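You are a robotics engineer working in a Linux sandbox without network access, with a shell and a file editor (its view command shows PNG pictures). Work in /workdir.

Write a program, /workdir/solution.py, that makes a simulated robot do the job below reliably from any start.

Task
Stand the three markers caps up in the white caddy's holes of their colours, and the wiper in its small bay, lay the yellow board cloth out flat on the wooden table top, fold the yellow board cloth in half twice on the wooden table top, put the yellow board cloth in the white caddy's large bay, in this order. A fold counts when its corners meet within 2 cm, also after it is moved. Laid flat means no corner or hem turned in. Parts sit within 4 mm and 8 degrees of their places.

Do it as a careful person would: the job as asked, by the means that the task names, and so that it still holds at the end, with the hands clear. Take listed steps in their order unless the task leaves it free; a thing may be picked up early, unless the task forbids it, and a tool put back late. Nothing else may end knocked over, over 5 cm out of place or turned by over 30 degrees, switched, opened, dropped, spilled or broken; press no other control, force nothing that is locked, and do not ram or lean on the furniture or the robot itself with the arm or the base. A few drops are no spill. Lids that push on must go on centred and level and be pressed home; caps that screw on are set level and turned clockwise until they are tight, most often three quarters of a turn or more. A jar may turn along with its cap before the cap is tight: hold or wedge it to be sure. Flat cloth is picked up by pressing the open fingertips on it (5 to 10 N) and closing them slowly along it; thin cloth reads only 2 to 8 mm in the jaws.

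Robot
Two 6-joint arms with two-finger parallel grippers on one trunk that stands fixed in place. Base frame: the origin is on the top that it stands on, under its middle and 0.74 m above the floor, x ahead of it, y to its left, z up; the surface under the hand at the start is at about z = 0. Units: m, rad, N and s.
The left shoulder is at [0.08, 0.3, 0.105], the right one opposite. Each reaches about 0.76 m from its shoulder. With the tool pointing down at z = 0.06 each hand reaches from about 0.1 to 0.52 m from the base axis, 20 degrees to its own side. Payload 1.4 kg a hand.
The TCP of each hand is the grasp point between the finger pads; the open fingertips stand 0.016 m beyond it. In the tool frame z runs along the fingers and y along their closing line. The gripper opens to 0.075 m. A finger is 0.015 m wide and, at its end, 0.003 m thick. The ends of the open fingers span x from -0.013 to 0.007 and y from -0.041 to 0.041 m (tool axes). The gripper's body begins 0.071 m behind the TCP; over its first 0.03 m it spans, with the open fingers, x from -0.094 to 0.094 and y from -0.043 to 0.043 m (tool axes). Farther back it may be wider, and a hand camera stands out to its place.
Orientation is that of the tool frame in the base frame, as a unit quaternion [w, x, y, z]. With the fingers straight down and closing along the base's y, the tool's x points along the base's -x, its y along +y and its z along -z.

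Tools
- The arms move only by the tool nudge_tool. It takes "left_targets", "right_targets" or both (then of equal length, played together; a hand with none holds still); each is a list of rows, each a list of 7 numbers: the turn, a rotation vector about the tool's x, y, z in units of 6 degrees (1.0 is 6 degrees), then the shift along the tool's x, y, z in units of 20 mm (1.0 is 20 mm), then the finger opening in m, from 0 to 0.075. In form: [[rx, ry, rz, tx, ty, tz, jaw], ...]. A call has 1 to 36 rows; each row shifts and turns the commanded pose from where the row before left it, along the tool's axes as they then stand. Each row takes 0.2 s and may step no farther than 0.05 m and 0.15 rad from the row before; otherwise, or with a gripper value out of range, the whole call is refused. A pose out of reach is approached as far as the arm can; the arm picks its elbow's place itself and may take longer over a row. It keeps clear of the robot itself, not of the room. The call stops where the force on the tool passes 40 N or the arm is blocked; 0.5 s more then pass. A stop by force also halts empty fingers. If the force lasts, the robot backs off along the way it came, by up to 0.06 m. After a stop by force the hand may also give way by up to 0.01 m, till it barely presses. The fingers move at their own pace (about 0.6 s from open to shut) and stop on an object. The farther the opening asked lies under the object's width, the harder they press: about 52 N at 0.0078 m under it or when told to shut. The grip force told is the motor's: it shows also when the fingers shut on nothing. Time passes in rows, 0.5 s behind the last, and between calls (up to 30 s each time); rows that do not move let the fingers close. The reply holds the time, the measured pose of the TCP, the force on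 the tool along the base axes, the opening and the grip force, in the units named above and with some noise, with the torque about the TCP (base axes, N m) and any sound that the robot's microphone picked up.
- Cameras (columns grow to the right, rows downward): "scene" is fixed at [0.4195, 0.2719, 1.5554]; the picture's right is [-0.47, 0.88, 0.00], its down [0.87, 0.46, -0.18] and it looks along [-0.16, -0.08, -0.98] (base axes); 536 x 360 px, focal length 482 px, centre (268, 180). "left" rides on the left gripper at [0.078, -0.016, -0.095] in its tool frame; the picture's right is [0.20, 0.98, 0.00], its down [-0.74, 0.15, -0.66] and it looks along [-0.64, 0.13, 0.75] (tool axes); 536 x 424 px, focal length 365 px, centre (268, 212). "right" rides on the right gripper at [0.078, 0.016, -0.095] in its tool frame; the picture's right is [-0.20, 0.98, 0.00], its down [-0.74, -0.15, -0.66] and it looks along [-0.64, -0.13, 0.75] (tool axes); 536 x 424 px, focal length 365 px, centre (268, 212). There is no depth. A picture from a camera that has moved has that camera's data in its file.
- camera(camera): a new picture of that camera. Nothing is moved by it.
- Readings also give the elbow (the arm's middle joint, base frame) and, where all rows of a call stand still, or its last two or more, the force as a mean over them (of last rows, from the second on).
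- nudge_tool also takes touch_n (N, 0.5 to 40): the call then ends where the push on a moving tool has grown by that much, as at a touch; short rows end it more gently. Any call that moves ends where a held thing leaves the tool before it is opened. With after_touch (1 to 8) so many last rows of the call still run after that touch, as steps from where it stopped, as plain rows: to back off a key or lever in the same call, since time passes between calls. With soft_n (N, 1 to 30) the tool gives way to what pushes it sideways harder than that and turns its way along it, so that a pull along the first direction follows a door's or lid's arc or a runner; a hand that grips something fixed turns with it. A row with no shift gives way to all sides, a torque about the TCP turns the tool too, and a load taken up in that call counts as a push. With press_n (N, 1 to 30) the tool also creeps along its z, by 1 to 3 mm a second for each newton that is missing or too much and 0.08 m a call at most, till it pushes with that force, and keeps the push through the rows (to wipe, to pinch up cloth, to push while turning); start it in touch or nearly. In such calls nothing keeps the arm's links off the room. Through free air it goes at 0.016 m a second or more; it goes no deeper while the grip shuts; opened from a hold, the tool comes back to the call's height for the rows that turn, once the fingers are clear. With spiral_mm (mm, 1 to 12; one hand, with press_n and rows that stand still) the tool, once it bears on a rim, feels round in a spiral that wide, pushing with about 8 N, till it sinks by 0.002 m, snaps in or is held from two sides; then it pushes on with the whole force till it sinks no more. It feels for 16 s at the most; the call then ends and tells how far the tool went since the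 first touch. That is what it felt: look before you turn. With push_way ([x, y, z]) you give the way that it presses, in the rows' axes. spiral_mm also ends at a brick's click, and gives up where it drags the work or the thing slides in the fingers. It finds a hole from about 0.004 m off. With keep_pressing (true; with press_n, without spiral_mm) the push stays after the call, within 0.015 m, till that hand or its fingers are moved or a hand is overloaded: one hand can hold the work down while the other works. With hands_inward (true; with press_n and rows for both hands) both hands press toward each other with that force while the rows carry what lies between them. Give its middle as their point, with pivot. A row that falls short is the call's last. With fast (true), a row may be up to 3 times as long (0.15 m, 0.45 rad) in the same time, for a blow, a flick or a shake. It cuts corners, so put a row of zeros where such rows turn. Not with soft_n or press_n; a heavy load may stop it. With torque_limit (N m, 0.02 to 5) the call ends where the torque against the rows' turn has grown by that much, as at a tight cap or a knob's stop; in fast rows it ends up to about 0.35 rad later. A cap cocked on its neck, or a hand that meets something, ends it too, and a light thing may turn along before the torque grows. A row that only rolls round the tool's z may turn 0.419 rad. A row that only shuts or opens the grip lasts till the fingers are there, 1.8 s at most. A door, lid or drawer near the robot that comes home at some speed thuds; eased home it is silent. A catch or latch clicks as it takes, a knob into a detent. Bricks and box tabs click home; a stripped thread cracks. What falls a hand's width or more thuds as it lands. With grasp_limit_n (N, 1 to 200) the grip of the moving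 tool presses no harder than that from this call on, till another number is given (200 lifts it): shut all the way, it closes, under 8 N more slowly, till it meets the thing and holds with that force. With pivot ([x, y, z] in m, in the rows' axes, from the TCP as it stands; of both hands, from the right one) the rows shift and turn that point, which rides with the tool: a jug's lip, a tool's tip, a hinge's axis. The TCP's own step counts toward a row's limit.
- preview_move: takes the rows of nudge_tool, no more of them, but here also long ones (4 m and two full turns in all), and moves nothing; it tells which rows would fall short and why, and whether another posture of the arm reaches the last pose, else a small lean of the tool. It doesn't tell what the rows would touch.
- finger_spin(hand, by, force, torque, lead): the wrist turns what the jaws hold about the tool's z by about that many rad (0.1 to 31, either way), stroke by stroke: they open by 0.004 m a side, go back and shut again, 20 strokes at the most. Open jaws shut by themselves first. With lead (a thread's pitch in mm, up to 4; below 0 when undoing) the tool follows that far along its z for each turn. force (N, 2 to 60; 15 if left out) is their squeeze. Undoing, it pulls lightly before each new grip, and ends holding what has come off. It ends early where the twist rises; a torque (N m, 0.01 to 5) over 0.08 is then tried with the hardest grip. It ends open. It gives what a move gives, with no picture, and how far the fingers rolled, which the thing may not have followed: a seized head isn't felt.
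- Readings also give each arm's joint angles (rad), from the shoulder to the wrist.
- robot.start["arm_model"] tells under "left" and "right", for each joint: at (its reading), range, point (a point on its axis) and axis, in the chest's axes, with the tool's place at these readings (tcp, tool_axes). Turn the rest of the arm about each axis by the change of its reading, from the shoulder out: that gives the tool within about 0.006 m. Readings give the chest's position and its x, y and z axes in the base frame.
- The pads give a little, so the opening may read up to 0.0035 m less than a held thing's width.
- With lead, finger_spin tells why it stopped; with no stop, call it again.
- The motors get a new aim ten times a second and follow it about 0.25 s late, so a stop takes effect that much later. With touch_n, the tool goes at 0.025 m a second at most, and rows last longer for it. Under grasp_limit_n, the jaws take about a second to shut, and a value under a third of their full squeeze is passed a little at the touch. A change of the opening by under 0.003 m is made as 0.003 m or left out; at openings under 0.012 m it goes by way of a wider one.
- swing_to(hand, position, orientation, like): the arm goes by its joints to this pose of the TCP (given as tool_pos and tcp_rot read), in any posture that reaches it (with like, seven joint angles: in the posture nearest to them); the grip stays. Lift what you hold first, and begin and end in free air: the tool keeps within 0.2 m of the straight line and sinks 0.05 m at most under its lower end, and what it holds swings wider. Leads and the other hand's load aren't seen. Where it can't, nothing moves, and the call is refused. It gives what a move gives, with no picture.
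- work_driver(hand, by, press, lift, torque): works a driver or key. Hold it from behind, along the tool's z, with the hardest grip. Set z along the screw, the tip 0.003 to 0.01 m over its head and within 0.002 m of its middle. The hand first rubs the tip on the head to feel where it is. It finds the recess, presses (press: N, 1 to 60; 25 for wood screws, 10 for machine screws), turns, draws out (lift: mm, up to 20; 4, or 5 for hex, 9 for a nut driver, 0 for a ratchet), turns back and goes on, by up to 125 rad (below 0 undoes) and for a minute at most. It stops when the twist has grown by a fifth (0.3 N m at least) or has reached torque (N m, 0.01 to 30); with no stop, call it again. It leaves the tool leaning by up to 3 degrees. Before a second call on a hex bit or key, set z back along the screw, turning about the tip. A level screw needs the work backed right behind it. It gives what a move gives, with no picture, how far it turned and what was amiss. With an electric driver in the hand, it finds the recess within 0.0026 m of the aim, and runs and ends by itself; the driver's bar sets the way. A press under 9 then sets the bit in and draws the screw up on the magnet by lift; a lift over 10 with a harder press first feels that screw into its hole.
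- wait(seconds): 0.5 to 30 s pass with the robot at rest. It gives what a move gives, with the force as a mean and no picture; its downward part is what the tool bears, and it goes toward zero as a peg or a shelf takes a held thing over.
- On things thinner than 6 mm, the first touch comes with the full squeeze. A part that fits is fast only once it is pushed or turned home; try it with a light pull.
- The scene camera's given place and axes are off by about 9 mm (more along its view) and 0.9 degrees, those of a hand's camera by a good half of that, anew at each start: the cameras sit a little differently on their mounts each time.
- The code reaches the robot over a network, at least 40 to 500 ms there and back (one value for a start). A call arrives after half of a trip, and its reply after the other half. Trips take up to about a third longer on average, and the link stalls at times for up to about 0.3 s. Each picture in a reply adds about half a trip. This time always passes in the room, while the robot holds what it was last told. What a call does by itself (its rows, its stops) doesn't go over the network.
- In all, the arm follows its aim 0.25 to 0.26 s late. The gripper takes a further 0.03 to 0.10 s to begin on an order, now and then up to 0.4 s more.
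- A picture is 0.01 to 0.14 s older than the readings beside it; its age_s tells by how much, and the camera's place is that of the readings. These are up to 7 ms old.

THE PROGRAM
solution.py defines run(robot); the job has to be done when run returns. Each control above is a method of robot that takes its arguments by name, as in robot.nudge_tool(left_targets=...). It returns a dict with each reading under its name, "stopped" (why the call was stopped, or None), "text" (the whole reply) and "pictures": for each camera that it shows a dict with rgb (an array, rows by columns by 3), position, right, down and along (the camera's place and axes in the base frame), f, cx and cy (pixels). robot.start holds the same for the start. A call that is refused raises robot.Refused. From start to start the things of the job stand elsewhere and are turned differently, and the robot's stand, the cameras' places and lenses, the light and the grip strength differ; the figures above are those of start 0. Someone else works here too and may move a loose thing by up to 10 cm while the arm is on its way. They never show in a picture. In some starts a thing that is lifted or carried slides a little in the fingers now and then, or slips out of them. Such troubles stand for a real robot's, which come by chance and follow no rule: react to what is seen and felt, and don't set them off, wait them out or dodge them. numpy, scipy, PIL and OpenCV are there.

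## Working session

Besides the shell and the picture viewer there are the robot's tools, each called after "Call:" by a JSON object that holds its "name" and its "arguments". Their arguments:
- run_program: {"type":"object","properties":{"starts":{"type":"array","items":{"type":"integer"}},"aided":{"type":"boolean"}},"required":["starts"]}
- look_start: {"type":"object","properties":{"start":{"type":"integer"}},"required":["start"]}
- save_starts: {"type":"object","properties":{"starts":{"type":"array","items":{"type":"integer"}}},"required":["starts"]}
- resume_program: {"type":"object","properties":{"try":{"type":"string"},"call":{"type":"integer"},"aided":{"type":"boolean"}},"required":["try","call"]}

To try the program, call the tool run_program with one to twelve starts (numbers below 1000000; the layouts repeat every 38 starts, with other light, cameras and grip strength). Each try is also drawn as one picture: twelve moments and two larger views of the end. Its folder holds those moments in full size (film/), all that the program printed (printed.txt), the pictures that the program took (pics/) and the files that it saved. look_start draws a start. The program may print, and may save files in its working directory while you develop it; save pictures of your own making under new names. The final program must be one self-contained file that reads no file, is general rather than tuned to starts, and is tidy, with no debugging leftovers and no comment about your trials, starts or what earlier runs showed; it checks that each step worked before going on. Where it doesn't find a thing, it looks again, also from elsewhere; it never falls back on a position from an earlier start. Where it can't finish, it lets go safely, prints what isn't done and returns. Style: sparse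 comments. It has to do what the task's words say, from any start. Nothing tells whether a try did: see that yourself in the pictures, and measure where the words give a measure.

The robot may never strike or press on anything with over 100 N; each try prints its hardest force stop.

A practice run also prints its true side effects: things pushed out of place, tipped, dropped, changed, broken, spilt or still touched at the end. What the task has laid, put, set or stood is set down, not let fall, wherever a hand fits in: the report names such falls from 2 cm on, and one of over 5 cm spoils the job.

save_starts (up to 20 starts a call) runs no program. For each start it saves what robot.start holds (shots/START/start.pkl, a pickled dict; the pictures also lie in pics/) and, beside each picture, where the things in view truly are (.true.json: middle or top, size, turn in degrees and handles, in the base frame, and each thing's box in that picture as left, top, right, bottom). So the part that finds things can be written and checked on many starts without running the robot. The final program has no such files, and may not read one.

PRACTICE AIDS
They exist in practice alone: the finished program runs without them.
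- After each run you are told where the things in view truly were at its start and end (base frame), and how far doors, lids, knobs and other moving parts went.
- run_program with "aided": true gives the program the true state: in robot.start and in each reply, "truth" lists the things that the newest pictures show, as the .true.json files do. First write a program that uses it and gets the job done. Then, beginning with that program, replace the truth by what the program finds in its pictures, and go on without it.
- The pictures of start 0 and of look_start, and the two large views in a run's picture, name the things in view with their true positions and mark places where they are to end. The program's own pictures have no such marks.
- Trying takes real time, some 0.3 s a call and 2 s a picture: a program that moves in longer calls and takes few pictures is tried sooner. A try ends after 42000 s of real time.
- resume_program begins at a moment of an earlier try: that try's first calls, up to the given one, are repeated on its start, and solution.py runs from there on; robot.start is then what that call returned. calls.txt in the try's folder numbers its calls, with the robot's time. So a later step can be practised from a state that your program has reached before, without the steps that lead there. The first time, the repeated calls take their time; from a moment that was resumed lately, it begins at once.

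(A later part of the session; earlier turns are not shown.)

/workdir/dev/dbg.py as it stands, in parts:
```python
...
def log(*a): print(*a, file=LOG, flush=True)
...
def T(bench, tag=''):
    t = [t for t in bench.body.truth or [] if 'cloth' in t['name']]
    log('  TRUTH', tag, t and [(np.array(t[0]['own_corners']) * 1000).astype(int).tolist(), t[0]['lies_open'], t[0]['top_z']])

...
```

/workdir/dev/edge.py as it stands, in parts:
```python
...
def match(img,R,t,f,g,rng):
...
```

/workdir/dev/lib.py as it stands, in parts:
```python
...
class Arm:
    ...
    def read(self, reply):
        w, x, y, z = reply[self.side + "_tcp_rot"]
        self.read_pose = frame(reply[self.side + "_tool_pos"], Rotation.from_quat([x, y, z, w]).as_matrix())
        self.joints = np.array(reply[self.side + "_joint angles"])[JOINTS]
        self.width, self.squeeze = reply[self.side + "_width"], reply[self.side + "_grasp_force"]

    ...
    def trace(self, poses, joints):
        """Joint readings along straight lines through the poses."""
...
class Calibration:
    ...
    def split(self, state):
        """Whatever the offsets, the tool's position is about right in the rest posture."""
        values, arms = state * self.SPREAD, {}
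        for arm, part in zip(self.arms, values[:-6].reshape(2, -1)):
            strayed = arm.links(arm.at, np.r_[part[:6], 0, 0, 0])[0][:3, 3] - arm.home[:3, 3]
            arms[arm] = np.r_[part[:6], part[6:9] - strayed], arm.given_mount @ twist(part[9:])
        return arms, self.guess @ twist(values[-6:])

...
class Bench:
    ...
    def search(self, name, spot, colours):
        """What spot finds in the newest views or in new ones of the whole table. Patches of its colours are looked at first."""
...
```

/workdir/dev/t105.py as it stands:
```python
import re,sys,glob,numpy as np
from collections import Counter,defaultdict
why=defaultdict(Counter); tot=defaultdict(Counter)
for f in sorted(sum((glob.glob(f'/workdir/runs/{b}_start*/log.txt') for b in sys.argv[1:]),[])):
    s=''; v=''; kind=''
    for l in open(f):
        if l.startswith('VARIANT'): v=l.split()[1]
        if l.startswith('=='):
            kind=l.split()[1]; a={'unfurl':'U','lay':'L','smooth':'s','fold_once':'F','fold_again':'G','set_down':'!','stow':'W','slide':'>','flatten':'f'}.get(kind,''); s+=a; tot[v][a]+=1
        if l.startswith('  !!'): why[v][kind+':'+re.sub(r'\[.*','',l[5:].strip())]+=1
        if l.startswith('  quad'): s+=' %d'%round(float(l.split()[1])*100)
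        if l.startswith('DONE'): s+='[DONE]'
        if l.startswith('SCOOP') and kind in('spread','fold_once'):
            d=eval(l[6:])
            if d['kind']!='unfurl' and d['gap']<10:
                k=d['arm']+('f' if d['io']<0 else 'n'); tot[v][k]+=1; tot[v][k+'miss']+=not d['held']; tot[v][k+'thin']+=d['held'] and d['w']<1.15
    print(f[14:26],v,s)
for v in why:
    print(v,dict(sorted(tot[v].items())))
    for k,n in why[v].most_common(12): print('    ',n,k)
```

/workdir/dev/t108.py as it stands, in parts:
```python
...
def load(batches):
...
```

```bash
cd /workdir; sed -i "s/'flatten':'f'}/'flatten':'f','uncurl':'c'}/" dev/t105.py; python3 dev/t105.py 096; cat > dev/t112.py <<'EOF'
import re,sys,glob,numpy as np
rows=[]
for f in sorted(sum((glob.glob(f'/workdir/runs/{b}_start*/log.txt') for b in sys.argv[1:]),[])):
    L=open(f).read().splitlines(); pend=[]; last=None
    for i,l in enumerate(L):
        m=re.match(r'  quad (\S+) (\[\[.*\]\]) (\[.*?\]) dents (\[.*?\]) blunts (\[.*?\]) \[(.*)\]',l)
        if m:
            b=eval(m[5])
            for u in pend:
                k={-1:0,0:1,1:2,-2:3}[int(np.floor(u['way']/90))]
                nxt=next((x.split()[1] for x in L[i:] if x.startswith('==')),'end')
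                rows.append((u['before'][2],f[19:26],u['arm'],k,'zp',u['zp'],'w',u['w'] if u['held'] else 'X','tz',u['tips'][2],'z',u['before'][2],'->',u['after'][2],'blunt',last[k],'->',b[k],m[1],nxt,u['pics']))
            pend=[]; last=b
        if l.startswith('UNCURL'): pend.append(eval(l[7:]))
for r in sorted(rows): print(*r[1:])
EOF
python3 dev/t112.py 096
```

```text
096_start166   29UL! 22UL 81L 98F 49G 25f 25UL 37U! 24UL 43UL 84L 97F!
096_start167   30UL 73UL 35UL 94c 94c 97L 96c 98F 48UL 54UL 83L 98F 49G! 49G 25W 27[DONE]
096_start168   30UL 70L 86L 98s 98c 100L 90UL! 26UL 84L 100F 50G 27W 27> 26> 26U!!
096_start169   31UL 76UL 90L 98F 49U! 18UL 52UL 83L 97F 48G 24W 27UL 38U!!
096_start170   30UL 75UL! 19UL 82! 82L 84UL 61UL 82L 98F! 98s 99F! 98s 99L 99c 100F 49G 25W 27[DONE]
096_start171   30UL 82L 98s 98L 96s 100c 100F! 100s 99F! 99L 100F 49G 26W 27[DONE] 27U! 29UL 81L 97F 48UL 55UL 59UL 82L!
096_start172   31UL 89L 99c 99L 99L 99F 50G 26f 26UL 60UL 71L 96s 99L 98s 100F 48UL! 37UL 41UL 82L 76UL!
096_start173   30UL 72UL 83! 83L 88! 90L 97s 99! 93! 97c 98s 98F 48UL 85! 84L 86U! 21UL 72L! 85UL 37UL 87L 98F!
096_start174   30UL 83! 83L 84UL 69L 79UL 76L 97F 47UL 82L 98F 47U! 27UL 89L 97c 98F!
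096_start175   30UL 58UL 45U! 21UL 56UL 86L 97F 48UL! 24UL 81L 97c! 96L 96s 96L 98F!
096_start176   30UL 88L 99F 47UL! 87L 97F 48G 25W 27[DONE] 26UL 55U! 19UL! 24UL 64L 98F 48G 24W!
096_start177   29UL 78UL 46UL 96c 98F 49UL 90L 96F 50G 25W 27[DONE] 26UL 68L 64UL 57UL!
 {'': 250, '!': 40, '>': 2, 'F': 28, 'G': 11, 'L': 107, 'U': 73, 'W': 8, 'c': 11, 'f': 2, 'lf': 46, 'lfmiss': 9, 'lfthin': 2, 'ln': 38, 'lnmiss': 4, 'lnthin': 2, 'rf': 49, 'rfmiss': 13, 'rfthin': 4, 'rn': 38, 'rnmiss': 0, 'rnthin': 5, 's': 11}
     7 spread:spread the fingers closed on nothing
     5 lay:carry the cloth slipped out
     4 fold_once:put_away time
     4 fold_once:fold_once the fingers closed on nothing
     3 unfurl:hover an arm was stopped on its way: the arm fell short
     3 unfurl:catch the hanging corner was not caught
     3 unfurl:carry the cloth slipped out
     3 lay:put_away time
     2 lay:lay the cloth is held too weakly to hang beyond the table
     2 set_down:put_away time
     1 fold_again:shovel the cloth has moved
     1 seat_wiper:seat_wiper the wiper did not go in
tart167 r 1 zp 6 w X tz 4 z 1 -> 1 blunt 11 -> 10 0.94 uncurl (284, 290)
tart172 l 0 zp 3 w X tz 57 z 1 -> 1 blunt 13 -> 13 0.99 spread (216, 222)
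tart177 l 0 zp 3 w 0.8 tz 3 z 1 -> 4 blunt 12 -> 4 0.98 fold_once (289, 297)
tart177 r 1 zp 3 w X tz 3 z 1 -> 1 blunt 14 -> 8 0.98 fold_once (299, 305)
tart173 r 1 zp 6 w X tz 3 z 5 -> 6 blunt 12 -> 5 0.98 smooth (416, 422)
tart175 r 1 zp 6 w 0.7 tz 3 z 7 -> 8 blunt 14 -> 4 0.96 spread (613, 621)
tart167 l 0 zp 3 w 1.6 tz 4 z 9 -> 10 blunt 11 -> 6 0.97 spread (303, 311)
tart171 r 1 zp 3 w 1.1 tz 4 z 12 -> 4 blunt 11 -> 5 1.00 fold_once (276, 284)
tart174 l 0 zp 6 w 0.6 tz 5 z 12 -> 7 blunt 11 -> 2 0.98 fold_once (841, 849)
tart168 l 0 zp 3 w 1.6 tz 4 z 14 -> 9 blunt 11 -> 7 1.00 spread (282, 290)
tart167 r 1 zp 3 w 1.8 tz 2 z 16 -> 8 blunt 16 -> 9 0.98 fold_once (347, 355)
tart170 l 0 zp 6 w 1.9 tz 5 z 19 -> 8 blunt 13 -> 6 1.00 fold_once (608, 616)
```

```bash
cd /workdir; cat > dev/t113.py <<'EOF'
import re,sys,glob,numpy as np
for f in sorted(sum((glob.glob(f'/workdir/runs/{b}_start*/log.txt') for b in sys.argv[1:]),[])):
    L=open(f).read().splitlines(); kind=''; out=None
    for i,l in enumerate(L):
        if l.startswith('=='):
            k=l.split()[1]
            if out and len(out)>2: print(*out,'=>',k)
            out=[f[19:26],k+'@'+l.split()[3]] if k in('fold_once','fold_again','stow','slide','flatten') else None
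        if out is None: continue
        if l.startswith('SCOOP'):
            d=eval(l[6:]); out.append(d['arm']+'%.1f'%d['w'] if d['held'] else d['arm']+'X')
        m=re.search(r'TRUTH RESULT \w+ (\[\[.*)',l)
        if m:
            C=np.array(eval(m[1])[0],float)
            if out[1].startswith('fold_once'):
                o=np.argsort(-C[:,1]); a=C[o[:2]]; b=C[o[2:]]; a=a[np.argsort(-a[:,2])]; b=b[np.argsort(-b[:,2])]
                out+=['trueL',(a[0]-a[1]).astype(int).tolist(),'R',(b[0]-b[1]).astype(int).tolist()]
            else: out+=['true',int(np.linalg.norm(C[:,None]-C,axis=2).max()),'z',C[:,2].astype(int).tolist()]
        m=re.match(r'  quad (\S+) (\[\[.*\]\]) (\[.*?\]) dents (\[.*?\]) blunts (\[.*?\]) \[(.*)\]',l)
        if m: out+=[m[3].replace(',',''),'d'+m[4].replace(',','')]
        m=re.match(r'  SPREAD (\w+) (\w) \d+ est (\S+) true (\S+)',l)
        if m: out.append(f'{m[2]}:{m[3]}/{m[4]}')
        if l.startswith('DONE'): out.append('DONE')
EOF
python3 dev/t113.py 096
```

```text
tart166 fold_once@256 l1.6 r1.9 trueL [7, -3, 1] R [-6, 1, 7] [302 146 295 142] d[4 3 4 2] l:11.6/7.7 r:13.9/9.3 => fold_again
tart166 fold_again@293 true 23 z [8, 21, 1, 4] [154 147 150 159] d[3 6 11 3] r:32.7/23.9 => flatten
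tart166 flatten@325 true 21 z [6, 18, 1, 3] [154 147 150 159] d[4 6 11 4] r:26.7/21.0 => spread
tart166 fold_once@575 l1.8 r1.7 => set_down
tart167 fold_once@364 l1.8 r1.6 trueL [-1, 7, 3] R [10, 7, 0] [298 134 297 144] d[3 3 4 2] l:6.1/7.7 r:17.6/12.2 => spread
tart167 fold_once@538 l1.6 r1.6 trueL [0, 1, 10] R [1, 1, 1] [300 144 298 148] d[4 3 9 2] l:4.4/10.0 r:6.3/1.7 => fold_again
tart167 fold_again@598 true 10 z [6, 2, 3, 1] [135 146 144 159] d[3 12 9 3] r:8.9/10.2 => stow
tart168 fold_once@464 l1.4 r1.8 trueL [-1, -4, 2] R [7, 3, 2] [301 150 298 137] d[5 3 3 3] l:7.6/4.6 r:10.9/7.9 => fold_again
tart168 fold_again@503 true 22 z [7, 1, 2, 5] [135 162 147 159] d[2 17 5 3] r:10.1/22.2 => stow
tart168 stow@539 true 27 z [41, 27, 27, 40] [136 159 151 141] d[3 18 5 6] => slide
tart168 slide@560 true 25 z [15, 6, 7, 15] [128 146 147 146] d[13 15 6 10] => slide
tart168 slide@571 true 24 z [11, 6, 7, 11] [141 140 148 146] d[15 8 6 8] l:31.1/24.1 => spread
tart169 fold_once@286 l1.6 r1.6 trueL [3, -5, 6] R [-10, -1, 16] [302 144 300 142] d[3 4 3 2] l:9.7/8.4 r:20.2/18.9 => spread
tart169 fold_once@517 l0.8 r1.6 trueL [-6, 2, 2] R [2, 4, 1] [297 141 297 146] d[3 3 3 2] l:8.8/6.6 r:7.4/4.6 => fold_again
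tart169 fold_again@554 true 18 z [7, 1, 2, 7] [150 139 143 162] d[3 5 10 2] r:14.5/18.5 => stow
tart169 stow@586 true 17 z [13, 6, 7, 11] [147 141 158 161] d[8 4 9 6] l:16.6/17.4 l:17.5/17.4 => spread
tart170 fold_once@505 lX r1.5 => set_down
tart170 fold_once@545 lX r1.5 => set_down
tart170 fold_once@630 l1.5 r1.9 trueL [4, -6, 1] R [-10, -4, 1] [299 144 297 142] d[3 3 3 2] l:9.0/7.3 r:10.2/10.8 => fold_again
tart170 fold_again@670 true 14 z [12, 5, 3, 1] [151 151 142 164] d[5 6 13 3] r:15.6/14.7 => stow
tart171 fold_once@293 lX r1.5 => set_down
tart171 fold_once@328 lX r1.9 => set_down
tart171 fold_once@371 l1.9 r1.5 trueL [-4, -2, 13] R [5, 1, 4] [298 142 296 152] d[4 2 6 3] l:13.5/13.7 r:6.1/6.5 => fold_again
tart171 fold_again@408 true 16 z [14, 1, 2, 3] [137 153 144 168] d[5 11 13 3] r:16.0/16.1 => stow
tart171 stow@439 true 9 z [10, 6, 7, 8] [149 153 159 159] d[2 5 6 2] l:11.9/9.0 l:12.6/9.0 DONE true 9 z [10, 6, 7, 8] [153 150 155 163] d[2 3 9 2] => spread
tart171 fold_once@601 l1.5 r1.9 trueL [-11, 10, 0] R [0, -5, 1] [300 143 302 128] d[2 5 11 8] => spread
tart172 fold_once@281 l1.9 r1.1 trueL [1, -6, 12] R [-4, -4, 9] [301 148 293 144] d[2 4 2 4] l:11.6/13.5 r:8.7/10.6 => fold_again
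tart172 fold_again@319 true 52 z [20, 1, 9, 1] [135 144 140 157] d[1 14 27 5] => flatten
tart172 flatten@347 true 52 z [15, 1, 9, 1] [132 148 143 157] d[1 14 21 3] r:999.0/52.5 => spread
tart172 fold_once@534 l1.9 r1.9 trueL [9, -5, 5] R [6, 4, 13] [302 153 297 132] d[3 4 10 7] l:10.6/11.4 r:17.3/14.9 => spread
tart173 fold_once@450 l2.0 r1.7 trueL [19, -14, 16] R [-16, 1, 0] [302 136 291 152] d[4 3 6 3] => spread
tart173 fold_once@840 l1.7 r2.0 => set_down
tart174 fold_once@545 l1.9 r1.5 trueL [13, -23, 20] R [-4, -5, 4] [294 137 290 153] d[10 3 5 11] l:45.0/33.1 => spread
tart174 fold_once@653 l1.9 r1.5 trueL [14, -2, 4] R [-5, 13, 10] [300 138 293 143] d[5 4 7 2] l:4.8/14.7 r:18.0/17.1 => spread
tart174 fold_once@861 l1.5 r1.5 => set_down
tart175 fold_once@439 l1.4 r0.3 trueL [3, -8, 3] R [-25, 5, 3] [301 142 293 145] d[4 3 4 3] l:17.7/9.1 => spread
tart175 fold_once@707 l1.8 r1.4 => set_down
tart176 fold_once@207 l1.8 r1.8 trueL [-16, 8, 0] R [-9, 3, 0] [300 131 293 141] d[2 4 7 3] l:18.6/17.9 => spread
tart176 fold_once@336 l1.8 r1.8 trueL [1, -3, 2] R [3, 3, 5] [302 141 295 140] d[5 4 4 3] l:5.1/3.7 r:4.7/6.6 => fold_again
tart176 fold_again@373 true 9 z [1, 3, 4, 10] [150 147 142 153] d[5 4 5 2] r:10.2/9.7 => stow
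tart176 stow@407 true 8 z [6, 8, 9, 14] [152 148 156 157] d[2 2 4 4] l:7.4/8.1 l:8.4/8.1 DONE true 8 z [6, 8, 9, 14] [149 149 149 154] d[2 3 6 4] => spread
tart176 fold_once@688 l1.8 r1.8 trueL [5, 1, 4] R [-1, 1, 6] [298 147 295 138] d[5 2 5 0] l:4.5/6.5 r:7.3/6.2 => fold_again
tart176 fold_again@723 true 10 z [1, 3, 8, 9] [147 144 146 150] d[2 2 6 3] r:12.8/10.2 => stow
tart177 fold_once@321 l0.3 r1.6 trueL [9, 2, 0] R [-5, -1, 2] [300 148 302 145] d[6 4 5 3] l:20.7/9.2 => spread
tart177 fold_once@434 l1.8 r1.8 trueL [0, 0, 3] R [-1, 4, 1] [298 154 299 146] d[3 5 6 2] l:5.4/3.0 r:6.6/4.2 => fold_again
tart177 fold_again@473 true 11 z [10, 3, 1, 12] [148 150 148 161] d[2 4 7 2] r:9.1/11.4 => stow
tart177 stow@505 true 11 z [15, 8, 6, 16] [149 150 159 162] d[3 4 6 3] l:8.6/11.9 l:12.3/11.9 DONE true 11 z [15, 8, 6, 16] [150 148 155 161] d[3 3 6 2] => spread
```

```bash
cd /workdir; cat > dev/t114.py <<'EOF'
import re,sys,glob,numpy as np
from collections import defaultdict
U=defaultdict(list); LAY=[]; RE=[]
for f in sorted(sum((glob.glob(f'/workdir/runs/{b}_start*/log.txt') for b in sys.argv[1:]),[])):
    L=open(f).read().splitlines(); q=None; steps=[]; side=None; t0=None; clock=0
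    for i,l in enumerate(L):
        m=re.match(r'\d+ t(\S+) ',l)
        if m: clock=float(m[1])
        if l.startswith('=='): steps.append(l.split()[1])
        if l.startswith('  !!'): steps.append('!')
        if l.startswith('SCOOP') and side is None:
            d=eval(l[6:]); side=2 if d['io']<0 else 0
        m=re.match(r'  quad (\S+) (\[\[.*\]\]) (\[.*?\]) dents (\[.*?\]) blunts (\[.*?\]) \[(.*)\]',l)
        if m:
            n=dict(share=float(m[1]),C=np.array(eval(m[2])),ln=eval(m[3]),d=eval(m[4]),t=clock)
            if q:
                fl={s:abs(q['ln'][s]-295)+q['d'][s] for s in (0,2)}
                if 'unfurl' in steps:
                    U[f[14:17]].append((n['share'],'!' in steps,q['share'],clock-q['t']))
                    if q['share']>.6: RE.append((f[14:26],q['share'],fl,q['C'][:,0].tolist(),q['ln'],q['d']))
                elif 'lay' in steps and 'quick' not in steps and side is not None: LAY.append((f[14:17],side,fl[side],q['share'],n['share'],'!' in steps,clock-q['t']))
            q=n; steps=[]; side=None
for b,r in U.items():
    r=np.array(r); ok=r[r[:,1]==0]; print(b,len(r),'setback %.2f'%r[:,1].mean(),'hist',np.histogram(ok[:,0],[0,.4,.52,.65,.75,.82,.92,2])[0],'mean %.2f'%ok[:,0].mean(),'t %.0f'%r[:,3].mean())
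for side in (0,2):
    for a,b in ((0,20),(20,35),(35,50),(50,65),(65,80)):
        r=np.array([x[2:] for x in LAY if x[1]==side and a<=x[2]<b and x[3]<.92]) 
        if len(r): print('side',side,'flaw',a,b,'n',len(r),'before %.2f after %.2f'%(r[:,1].mean(),r[:,2].mean()),'>=.92 %.2f'%(r[:,2]>=.92).mean(),'>=.8 %.2f'%(r[:,2]>=.8).mean(),'setback %.2f'%r[:,3].mean(),'t %.0f'%r[:,4].mean())
for x in RE:
    if x[0][:3] in('096',): print(x)
EOF
python3 dev/t114.py 084 087 092 093 094 096
```

```text
084 107 setback 0.19 hist [ 4  6  6 18 19 29  5] mean 0.74 t 96
087 113 setback 0.24 hist [ 4  9 14 13 10 32  4] mean 0.71 t 96
092 81 setback 0.15 hist [ 5  3  3 10 12 33  3] mean 0.76 t 87
093 79 setback 0.16 hist [ 1  5  7 10 13 24  6] mean 0.76 t 95
094 47 setback 0.15 hist [ 5  1  2 10  7 11  4] mean 0.72 t 92
096 69 setback 0.20 hist [ 4  4 11  7  7 20  2] mean 0.71 t 98
side 0 flaw 0 20 n 5 before 0.81 after 0.92 >=.92 0.60 >=.8 1.00 setback 0.00 t 34
side 0 flaw 20 35 n 9 before 0.78 after 0.86 >=.92 0.33 >=.8 0.67 setback 0.00 t 39
side 0 flaw 35 50 n 27 before 0.76 after 0.83 >=.92 0.11 >=.8 0.70 setback 0.07 t 33
side 0 flaw 50 65 n 15 before 0.78 after 0.83 >=.92 0.27 >=.8 0.60 setback 0.00 t 39
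side 0 flaw 65 80 n 3 before 0.73 after 0.86 >=.92 0.67 >=.8 0.67 setback 0.00 t 38
side 2 flaw 0 20 n 148 before 0.84 after 0.94 >=.92 0.93 >=.8 0.94 setback 0.07 t 37
side 2 flaw 20 35 n 30 before 0.80 after 0.93 >=.92 0.90 >=.8 0.93 setback 0.10 t 38
side 2 flaw 35 50 n 18 before 0.79 after 0.80 >=.92 0.39 >=.8 0.67 setback 0.17 t 39
side 2 flaw 50 65 n 10 before 0.75 after 0.78 >=.92 0.40 >=.8 0.70 setback 0.20 t 38
side 2 flaw 65 80 n 15 before 0.73 after 0.83 >=.92 0.27 >=.8 0.80 setback 0.13 t 38
('096_start167', 0.73, {0: 62, 2: 84}, [155, 155, 426, 440], [250, 272, 215, 286], [17, 9, 4, 8])
('096_start168', 0.9, {0: 18, 2: 6}, [201, 198, 418, 489], [297, 226, 297, 296], [16, 24, 4, 6])
('096_start169', 0.76, {0: 42, 2: 115}, [182, 157, 412, 470], [263, 257, 199, 291], [10, 5, 19, 5])
('096_start170', 0.75, {0: 41, 2: 81}, [198, 162, 428, 442], [272, 267, 225, 245], [18, 9, 11, 3])
('096_start170', 0.84, {0: 54, 2: 9}, [177, 213, 431, 473], [267, 226, 291, 297], [26, 12, 5, 3])
('096_start170', 0.61, {0: 117, 2: 114}, [187, 155, 437, 453], [204, 283, 186, 267], [26, 25, 5, 4])
('096_start173', 0.72, {0: 51, 2: 84}, [163, 133, 360, 439], [263, 228, 214, 287], [19, 13, 3, 18])
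('096_start173', 0.86, {0: 22, 2: 15}, [170, 165, 428, 431], [280, 262, 286, 261], [7, 8, 6, 4])
('096_start173', 0.85, {0: 78, 2: 35}, [193, 208, 500, 454], [238, 293, 267, 266], [21, 9, 7, 6])
('096_start174', 0.84, {0: 39, 2: 5}, [188, 217, 438, 435], [288, 221, 294, 247], [32, 5, 4, 3])
('096_start174', 0.79, {0: 80, 2: 53}, [207, 196, 489, 487], [221, 293, 249, 281], [6, 5, 7, 6])
('096_start177', 0.78, {0: 58, 2: 92}, [193, 193, 463, 484], [254, 270, 210, 293], [17, 13, 7, 3])
('096_start177', 0.64, {0: 48, 2: 89}, [196, 209, 433, 443], [254, 228, 212, 247], [7, 14, 6, 9])
```

```bash
cd /workdir; grep -hE '^SCOOP' runs/096_start17[01]/log.txt | grep fold_once | grep "'l'" | cut -c1-220; echo; grep -hE '^SCOOP' runs/09[36]_start*/log.txt | python3 -c "
import sys,numpy as np
from collections import defaultdict
G=defaultdict(list)
for l in sys.stdin:
    d=eval(l[6:])
    if d['kind'] in('fold_once','spread') and d['gap']<10: G[(d['arm'],'far' if d['io']<0 else 'near',d['depth'],d['gap'],d['tilt'])].append((not d['held'],d['held'] and d['w']<1.15))
for k in sorted(G): r=np.array(G[k]); print(k,len(r),'miss',r[:,0].sum(),'thin',r[:,1].sum())
"; ls runs/088_start153/pics | tail -8; tail -12 runs/088_start153/calls.txt | cut -c1-160; cat dev/rp8.py | head -30
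```

```text
SCOOP {'kind': 'fold_once', 'arm': 'l', 'n': 512, 'depth': 16, 'gap': 9, 'tilt': 2.8, 'io': 0.9, 'lean': 17, 'true_tilt': 2.9, 'true_gap': 10.2, 'z': 4.0, 'w': 0.0, 'held': False}
SCOOP {'kind': 'fold_once', 'arm': 'l', 'n': 553, 'depth': 16, 'gap': 9, 'tilt': 2.8, 'io': 0.88, 'lean': 17, 'true_tilt': 2.5, 'true_gap': 11.3, 'z': 3.9, 'w': 0.0, 'held': False}
SCOOP {'kind': 'fold_once', 'arm': 'l', 'n': 638, 'depth': 16, 'gap': 9, 'tilt': 2.8, 'io': 0.89, 'lean': 17, 'true_tilt': 2.7, 'true_gap': 9.6, 'z': 3.2, 'w': 1.5, 'held': True}
SCOOP {'kind': 'fold_once', 'arm': 'l', 'n': 300, 'depth': 16, 'gap': 9, 'tilt': 2.8, 'io': 0.91, 'lean': 17, 'true_tilt': 2.9, 'true_gap': 9.5, 'z': 1.7, 'w': 0.0, 'held': False}
SCOOP {'kind': 'fold_once', 'arm': 'l', 'n': 336, 'depth': 16, 'gap': 9, 'tilt': 2.8, 'io': 0.85, 'lean': 16, 'true_tilt': 2.4, 'true_gap': 10.6, 'z': 1.5, 'w': 0.0, 'held': False}
SCOOP {'kind': 'fold_once', 'arm': 'l', 'n': 378, 'depth': 16, 'gap': 9, 'tilt': 2.8, 'io': 0.92, 'lean': 16, 'true_tilt': 2.9, 'true_gap': 8.4, 'z': 1.7, 'w': 1.9, 'held': True}
SCOOP {'kind': 'fold_once', 'arm': 'l', 'n': 608, 'depth': 16, 'gap': 9, 'tilt': 2.8, 'io': 0.85, 'lean': 16, 'true_tilt': 2.8, 'true_gap': 9.8, 'z': 1.5, 'w': 1.5, 'held': True}

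('l', 'far', 16, 7, 3.5) 131 miss 30 thin 18
('l', 'far', 16, 7, 4.0) 40 miss 6 thin 2
('l', 'far', 18, 7, 3.5) 30 miss 11 thin 6
('l', 'far', 19, 7, 4.0) 6 miss 3 thin 0
('l', 'near', 16, 7, 3.5) 51 miss 6 thin 4
('l', 'near', 16, 9, 2.8) 38 miss 4 thin 2
('r', 'far', 16, 7, 3.5) 131 miss 64 thin 10
('r', 'far', 18, 7, 3.5) 64 miss 42 thin 7
('r', 'far', 19, 7, 4.0) 40 miss 9 thin 3
('r', 'far', 22, 7, 4.0) 9 miss 4 thin 1
('r', 'near', 16, 7, 3.5) 51 miss 6 thin 3
('r', 'near', 16, 9, 2.8) 38 miss 0 thin 5
('r', 'near', 18, 7, 3.5) 1 miss 1 thin 0
991_right.json
991_right.png
993_left.json
993_left.png
994_right.json
994_right.png
996_left.json
996_left.png
1287 2151.6 s camera
1288 2153.5 s nudge_tool
1289 2153.7 s camera
1290 2156.0 s nudge_tool
1291 2156.2 s camera
1292 2158.3 s nudge_tool
1293 2158.5 s camera
1294 2161.8 s nudge_tool
1295 2161.9 s camera
1296 2164.9 s nudge_tool
1297 2165.1 s camera
1298 2169.2 s nudge_tool
import sys; sys.path.insert(0,'/workdir/dev'); from rp5 import *
ims=[]
for r in sys.argv[1:]:
    run='088_start'+r; M,P,bench,view=setup(run); T=pickle.load(open(f'/workdir/runs/{run}/trace.pkl','rb'))
    k=max(i for i,t in enumerate(T) if t['quad'] and .45<t['quad']['share']<.55)
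    for t in (T[k+1],T[-1]):
        q=t['quad']; c=q['corners'].mean(0)
        im=top(M,[view(i) for i in t['ms'] if P[i]['side']!='scene'],(c[0]-.105,c[0]+.105,c[1]-.105,c[1]+.105),.001/1.75,.008)
        cv2.putText(im,f"{r} {mm(q['lengths'])} {mm(q['dents'])}",(2,12),0,.42,(255,255,255),1); ims.append(im)
tile(ims,width=1500)
```

```bash
cd /workdir; ls runs/088_start153/pics/*.png | sort -t/ -k4 -n | tail -14 | xargs -n1 basename | tr '\n' ' '; python3 - <<'EOF'
import glob,cv2,numpy as np,re
f=sorted(glob.glob('/workdir/runs/088_start153/pics/*.png'),key=lambda p:int(re.search(r'/(\d+)_\w+.png',p)[1]))
r=[p for p in f if 'right' in p][-1]
ims=[cv2.imread(p) for p in (r,f[-3],f[-2],f[-1])]
cr=[cv2.resize(im[60:280,130:410],None,fx=2.6,fy=2.6,interpolation=cv2.INTER_CUBIC) for im in ims]
cv2.imwrite('/workdir/view/z153.png',np.vstack([np.hstack(cr[:2]),np.hstack(cr[2:])])); print(r,f[-3:])
EOF
```

```text
1321_left.png 1323_left.png 1329_left.png 1331_left.png 1333_left.png 1336_right.png 1339_left.png 1341_left.png 1357_left.png 1359_left.png 1361_left.png 1363_left.png 1365_left.png 1367_left.png /workdir/runs/088_start153/pics/1336_right.png ['/workdir/runs/088_start153/pics/1363_left.png', '/workdir/runs/088_start153/pics/1365_left.png', '/workdir/runs/088_start153/pics/1367_left.png']
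```

View /workdir/view/z153.png

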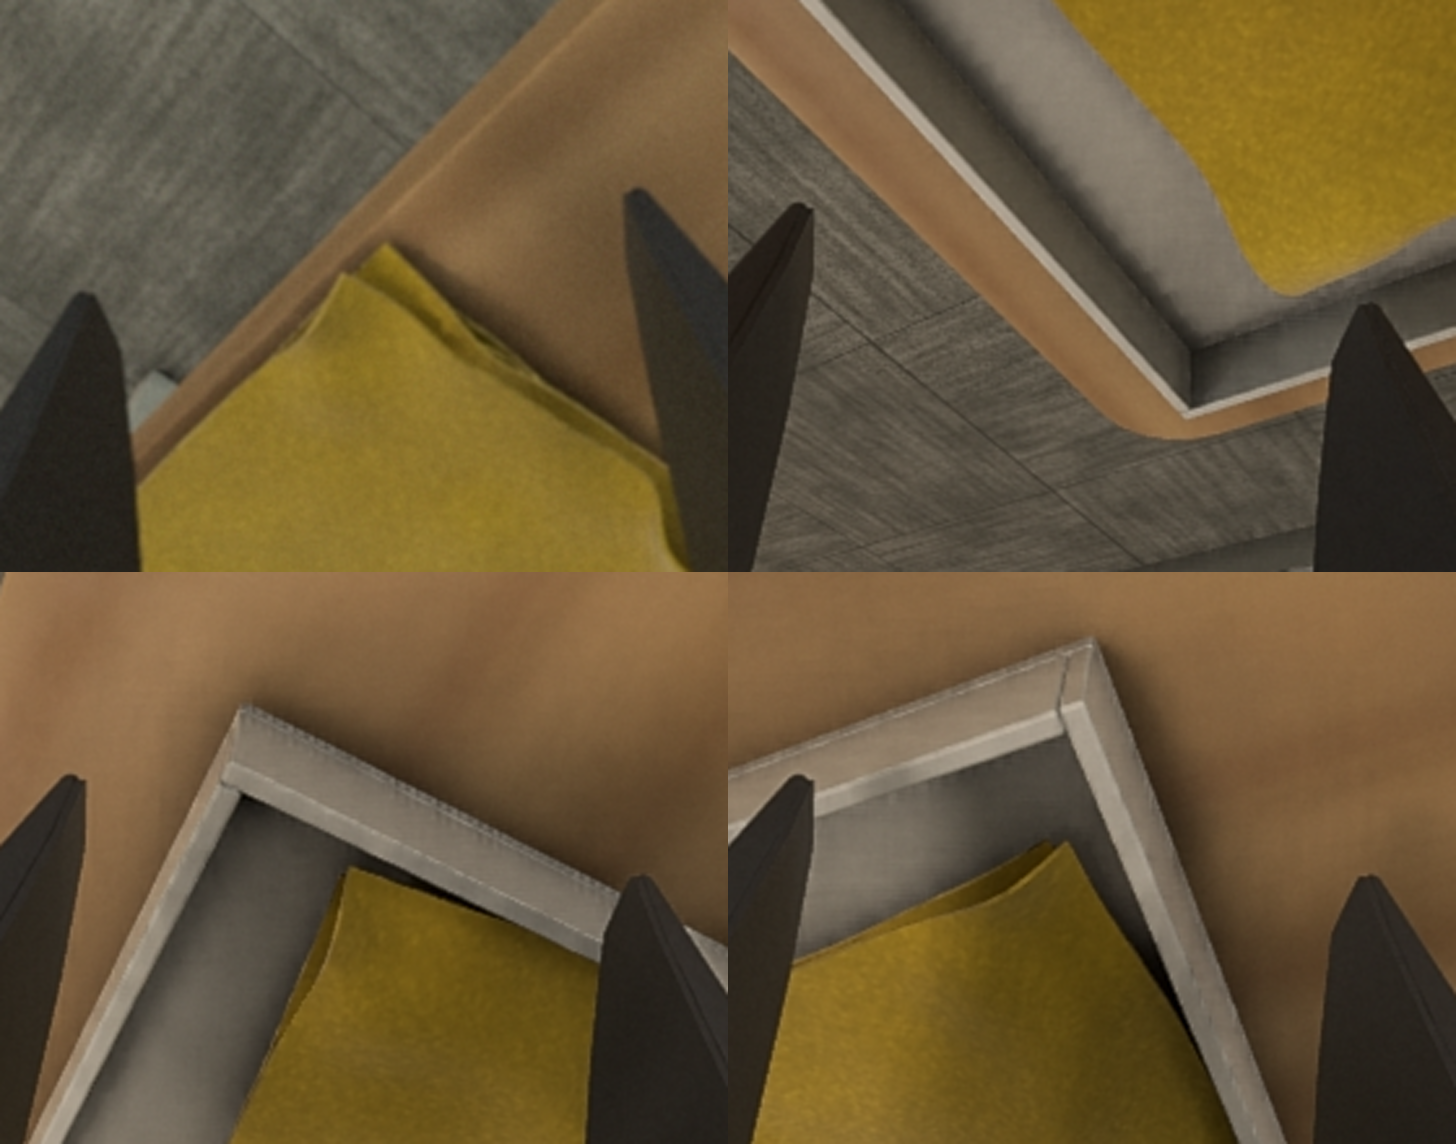

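```bash
cd /workdir; cat > dev/t115.py <<'EOF'
import re,sys,glob,pickle,numpy as np
rows=[]
for f in sorted(sum((glob.glob(f'/workdir/runs/{b}_start*/log.txt') for b in sys.argv[1:]),[])):
    L=open(f).read().splitlines(); q=None; cur=None; C=None; C0=None
    for i,l in enumerate(L):
        m=re.search(r'TRUTH measured (\[\[.*)',l)
        if m: C=np.array(eval(m[1])[0],float)
        if l.startswith('=='):
            k=l.split()[1]
            if k=='fold_again': cur=dict(run=f[14:26],q0=q,C0=C,est=[],steps='')
            elif k in('spread',) or k=='fold_once': cur=None
            elif cur: cur['steps']+=k[:2]+' '
        m=re.match(r'  quad (\S+) (\[\[.*\]\]) (\[.*?\]) dents (\[.*?\]) blunts (\[.*?\]) \[(.*)\]',l)
        if m:
            q=np.array(eval(m[2]))
            if cur and 'q1' not in cur:
                if float(m[1])<.35: cur.update(q1=q,C1=C,ln=eval(m[3])); rows.append(cur)
                else: cur=None
            elif cur: cur['Cend']=C
        m=re.match(r'  SPREAD (\w+) (\w) \d+ est (\S+) true (\S+)',l)
        if m and cur: cur['est'].append(float(m[3]))
        if l.startswith('DONE') and cur: cur['steps']+='DONE'; cur=None
D=lambda C:int(np.linalg.norm(C[:,None]-C,axis=2).max())
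for r in sorted(rows,key=lambda r:D(r['C1'])):
    low=np.argsort(r['C0'][:,1])[:2]; up=np.argsort(r['C0'][:,1])[2:]
    print(r['run'],'true',D(r['C1']),'end',D(r['Cend']) if 'Cend' in r else '-','diff',(r['q1'][2]-r['q0'][2]).tolist(),'up-low',(r['C1'][up].mean(0)-r['C1'][low].mean(0)).round().astype(int).tolist(),'low moved',(r['C1'][low].mean(0)-r['C0'][low].mean(0))[:2].round().astype(int).tolist(),r['ln'],r['est'],r['steps'])
for r in range(142,154):
    try: T=pickle.load(open(f'/workdir/runs/088_start{r}/trace.pkl','rb'))
    except Exception: continue
    ks=[i for i,t in enumerate(T) if t['quad'] and .45<t['quad']['share']<.55 and i+1<len(T) and T[i+1]['quad'] and T[i+1]['quad']['share']<.3]
    if ks: k=ks[-1]; print(r,len(T),k,((T[k+1]['quad']['corners'][2]-T[k]['quad']['corners'][2])*1000).round()[:2],(T[k+1]['quad']['lengths']*1000).round())
EOF
python3 dev/t115.py 084 087 093 096
```

```text
087_start138 true 6 end 8 diff [4, 2] up-low [0, -2, 4] low moved [2, -3] [146, 147, 139, 155] [8.1, 9.3, 9.6] st DONE
087_start131 true 7 end - diff [-3, 0] up-low [1, 2, 2] low moved [-4, -3] [148, 142, 135, 163] [] 
087_start140 true 7 end 9 diff [5, -3] up-low [3, -4, 4] low moved [0, 1] [137, 148, 143, 161] [8.0, 7.5, 7.4] st DONE
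087_start138 true 9 end 8 diff [6, -3] up-low [4, -2, 2] low moved [0, 0] [142, 152, 140, 154] [12.2, 10.3, 10.8] st DONE
087_start140 true 9 end 9 diff [6, -4] up-low [5, 0, 3] low moved [1, -4] [136, 147, 141, 156] [9.5, 7.8, 8.2] st DONE
096_start176 true 9 end 8 diff [2, -5] up-low [2, 2, 5] low moved [-2, -6] [150, 147, 142, 153] [10.2, 7.4, 8.4] st DONE
084_start128 true 10 end 8 diff [-5, -9] up-low [4, 0, 6] low moved [0, -8] [148, 149, 150, 155] [10.1, 7.6, 10.7] st DONE
087_start131 true 10 end 8 diff [8, -5] up-low [4, 0, 4] low moved [0, -4] [142, 155, 144, 156] [10.2, 8.2, 8.1] st DONE
096_start167 true 10 end 14 diff [-5, -7] up-low [2, -7, 1] low moved [0, 0] [135, 146, 144, 159] [8.9, 8.3, 7.7] st DONE
096_start176 true 10 end - diff [2, -2] up-low [-2, -1, 6] low moved [2, -2] [147, 144, 146, 150] [12.8] st se 
087_start138 true 11 end 9 diff [-2, -4] up-low [2, -2, 4] low moved [0, -4] [134, 148, 142, 150] [11.8, 10.5, 11.1] st sl DONE
087_start140 true 11 end 9 diff [-1, -9] up-low [-1, -2, 7] low moved [1, -6] [145, 145, 145, 158] [8.7, 12.3, 11.6] st DONE
093_start169 true 11 end 13 diff [6, -6] up-low [-4, -3, 6] low moved [1, -1] [147, 152, 143, 158] [12.8, 16.5] st 
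093_start169 true 11 end 10 diff [4, -6] up-low [1, -2, 6] low moved [2, 0] [152, 142, 145, 161] [9.7, 8.0, 7.9] st DONE
093_start174 true 11 end - diff [2, 14] up-low [-1, -4, 2] low moved [4, 0] [155, 138, 125, 154] [] 
096_start177 true 11 end 11 diff [-4, -5] up-low [-4, -4, 9] low moved [0, -3] [148, 150, 148, 161] [9.1, 8.6, 12.3] st DONE
087_start131 true 12 end 11 diff [9, 0] up-low [4, 0, 4] low moved [1, -4] [144, 160, 140, 155] [13.0, 11.9, 11.4] st DONE
093_start168 true 12 end 12 diff [7, -1] up-low [4, 0, 4] low moved [2, -1] [144, 153, 144, 156] [16.6, 17.2] fl 
093_start168 true 12 end 12 diff [10, 0] up-low [1, 2, 9] low moved [4, 0] [139, 153, 146, 159] [12.2, 37.5] st sl sl sl 
093_start176 true 12 end 13 diff [-1, -3] up-low [-6, -3, 4] low moved [-1, 1] [146, 142, 130, 162] [15.3, 14.0, 15.7] fl st 
093_start174 true 13 end 20 diff [2, -5] up-low [4, -10, 3] low moved [2, -1] [130, 143, 144, 155] [7.7, 53.5] st sl sl sl 
084_start123 true 14 end 14 diff [3, -7] up-low [6, 2, 6] low moved [0, -8] [142, 146, 144, 155] [11.1, 13.7, 14.0] st sl sl sl DONE
084_start124 true 14 end 13 diff [1, -3] up-low [13, 0, 3] low moved [0, -6] [130, 154, 143, 159] [10.2, 7.9, 7.8] st DONE
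084_start125 true 14 end 14 diff [4, -11] up-low [5, -5, 8] low moved [0, -1] [142, 147, 146, 155] [10.3, 10.0, 9.8, 10.4] st se st DONE
093_start173 true 14 end 12 diff [11, -12] up-low [-2, -6, 10] low moved [2, -1] [143, 147, 145, 157] [15.0, 11.7, 19.9] fl st 
093_start175 true 14 end 11 diff [12, -4] up-low [4, 0, 4] low moved [4, -10] [138, 155, 137, 154] [15.4, 14.4, 12.9, 11.5] fl st sl sl DONE
096_start170 true 14 end 11 diff [5, 1] up-low [6, 5, 6] low moved [2, 0] [151, 151, 142, 164] [15.6, 14.8, 14.7] st DONE
084_start122 true 15 end 13 diff [11, -1] up-low [8, 6, 4] low moved [1, -5] [144, 153, 142, 156] [17.3] st se sl sl sl 
084_start127 true 15 end 14 diff [5, -4] up-low [12, -2, 4] low moved [-1, 0] [130, 159, 146, 156] [8.3, 9.6, 9.0] st sl sl DONE
087_start130 true 15 end 14 diff [3, -10] up-low [2, -5, 12] low moved [0, -4] [145, 156, 152, 162] [15.7, 12.4, 13.1] st DONE
087_start138 true 15 end 14 diff [8, -4] up-low [5, -3, 10] low moved [0, -1] [135, 150, 149, 154] [11.3, 15.7, 12.5] st sl DONE
093_start169 true 15 end 16 diff [10, -11] up-low [6, -6, 8] low moved [2, -4] [152, 131, 146, 158] [12.2, 10.7, 8.3] st DONE
093_start173 true 15 end 16 diff [11, -12] up-low [8, -2, 6] low moved [2, -6] [135, 156, 148, 158] [14.2, 12.2, 14.4] st sl DONE
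084_start122 true 16 end - diff [11, 0] up-low [10, 8, 2] low moved [0, -7] [141, 154, 144, 150] [18.5] st se se 
096_start171 true 16 end 9 diff [7, -23] up-low [2, -6, 7] low moved [-2, -15] [137, 153, 144, 168] [16.0, 11.9, 12.6] st DONE
084_start123 true 17 end 17 diff [5, -9] up-low [4, -2, 8] low moved [0, -7] [153, 154, 147, 154] [14.1] st sl sl sl 
093_start166 true 17 end 13 diff [5, -10] up-low [-6, -6, 10] low moved [1, -1] [152, 152, 150, 157] [33.7, 16.8] fl 
093_start171 true 17 end 16 diff [-1, -9] up-low [-7, -4, 8] low moved [2, 0] [150, 147, 150, 159] [18.9, 18.6] fl 
084_start121 true 18 end 16 diff [9, -4] up-low [10, 2, 6] low moved [2, -10] [138, 165, 145, 158] [10.4] st sl sl sl 
096_start169 true 18 end 17 diff [-4, -8] up-low [-10, -6, 6] low moved [4, -2] [150, 139, 143, 162] [14.5, 16.6, 17.5] st 
084_start123 true 19 end 17 diff [16, 4] up-low [12, 6, 4] low moved [0, -4] [139, 163, 141, 157] [17.9] st sl sl sl 
084_start125 true 19 end 23 diff [-5, -24] up-low [12, 4, 2] low moved [-10, -26] [127, 149, 143, 155] [18.3] st sl sl sl 
087_start140 true 19 end 16 diff [12, 3] up-low [4, 9, 9] low moved [0, -2] [145, 158, 141, 159] [17.0, 17.8] fl 
087_start141 true 20 end 20 diff [10, 1] up-low [16, 6, 6] low moved [0, -1] [134, 153, 142, 153] [17.8, 18.1] fl 
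087_start140 true 21 end 10 diff [18, -5] up-low [6, 2, 12] low moved [1, -2] [134, 161, 143, 157] [41.4, 7.7, 7.9, 8.1] fl st sl DONE
087_start141 true 21 end 20 diff [16, -1] up-low [3, 2, 14] low moved [0, 0] [145, 159, 145, 153] [31.7, 11.8, 15.2, 14.8] fl st sl DONE
087_start137 true 22 end 7 diff [12, 1] up-low [0, 6, 11] low moved [2, -1] [146, 154, 143, 156] [20.0, 11.4, 8.0, 8.1] fl st DONE
096_start168 true 22 end 24 diff [12, -6] up-low [16, 2, 4] low moved [-1, -8] [135, 162, 147, 159] [10.1, 31.1] st sl sl 
084_start119 true 23 end 20 diff [17, -8] up-low [14, 5, 6] low moved [-2, -17] [137, 165, 138, 155] [22.4, 17.5] fl st sl sl sl 
084_start123 true 23 end 23 diff [3, -7] up-low [12, 8, 4] low moved [0, -10] [141, 158, 146, 156] [25.0, 24.2] fl 
084_start125 true 23 end 17 diff [8, -7] up-low [0, 4, 14] low moved [1, -11] [145, 153, 139, 155] [27.3, 21.9] fl 
093_start176 true 23 end 26 diff [-2, -5] up-low [-7, -3, 12] low moved [0, 0] [147, 142, 145, 153] [40.4, 41.3] fl 
096_start166 true 23 end 21 diff [-1, -10] up-low [-6, -3, 12] low moved [2, -2] [154, 147, 150, 159] [32.7, 26.7] fl 
084_start129 true 24 end 21 diff [5, -2] up-low [3, 6, 16] low moved [0, -2] [144, 158, 146, 154] [32.2, 30.8] fl 
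087_start139 true 24 end 13 diff [14, -8] up-low [-1, 3, 12] low moved [0, -8] [136, 166, 144, 156] [18.2, 15.7, 14.1, 16.7] fl st DONE
093_start173 true 24 end 23 diff [3, -7] up-low [-13, -7, 10] low moved [0, 0] [146, 142, 144, 159] [35.3, 31.2] fl 
087_start132 true 25 end 24 diff [16, 1] up-low [14, 9, 8] low moved [-1, -5] [136, 162, 130, 164] [25.4, 24.6] fl 
084_start120 true 26 end 21 diff [17, -8] up-low [0, 6, 14] low moved [0, -8] [145, 163, 128, 170] [38.4, 30.0] fl 
087_start135 true 26 end 19 diff [10, -10] up-low [4, -4, 16] low moved [4, -10] [155, 145, 142, 146] [12.4, 11.7, 19.0] st se st sl sl 
084_start127 true 27 end 25 diff [-1, -14] up-low [-10, -7, 11] low moved [0, -2] [155, 141, 149, 155] [30.0, 28.6] fl 
087_start141 true 27 end 22 diff [6, -6] up-low [-8, -2, 16] low moved [1, 1] [150, 151, 146, 152] [28.0, 20.1] fl 
084_start123 true 28 end 28 diff [12, -8] up-low [12, 4, 9] low moved [2, -9] [140, 159, 142, 153] [21.4, 21.6] fl 
087_start135 true 30 end 25 diff [-2, -5] up-low [-13, 0, 18] low moved [0, 0] [146, 143, 147, 156] [34.9, 28.1] fl 
087_start139 true 30 end 18 diff [17, -1] up-low [4, 9, 16] low moved [1, -7] [132, 168, 139, 160] [46.5, 17.9] fl 
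087_start135 true 34 end 33 diff [5, -25] up-low [-6, -8, 13] low moved [-2, -20] [142, 147, 140, 159] [16.3, 16.1] fl 
087_start136 true 46 end 44 diff [8, -6] up-low [-14, 16, 10] low moved [3, -10] [147, 148, 140, 153] [16.4, 12.1, 9.9, 10.2] fl st DONE
096_start172 true 52 end 52 diff [-7, -9] up-low [18, 39, 6] low moved [-4, -10] [135, 144, 140, 157] [999.0] fl 
084_start124 true 63 end - diff [31, 19] up-low [46, 26, -1] low moved [-16, -22] [125, 192, 114, 161] [] 
087_start137 true 74 end - diff [-9, -2] up-low [32, 58, -10] low moved [-2, -4] [137, 139, 163, 163] [] 
087_start136 true 89 end - diff [-14, -7] up-low [48, 54, -7] low moved [-10, -12] [134, 145, 156, 168] [] 
084_start126 true 90 end - diff [31, 13] up-low [54, 50, 4] low moved [-16, -19] [126, 188, 108, 164] [] 
142 144 137 [ 10. -19.] [131. 158. 136. 164.]
143 41 34 [13.  2.] [135. 161. 140. 154.]
144 254 250 [ 8. -0.] [146. 155. 144. 155.]
145 105 101 [ 19. -12.] [132. 159. 146. 164.]
146 62 58 [12.  4.] [147. 157. 143. 155.]
147 13 9 [ -2. -11.] [144. 146. 145. 167.]
148 46 42 [-9. -9.] [149. 137. 151. 161.]
149 266 160 [ 55. 123.] [112.  10.  82.  53.]
150 15 11 [10. -2.] [146. 156. 141. 154.]
151 76 70 [ 5. -9.] [132. 157. 142. 155.]
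152 269 198 [ 51. 115.] [158. 119.  36.  89.]
153 49 45 [12.  6.] [137. 160. 144. 155.]
```

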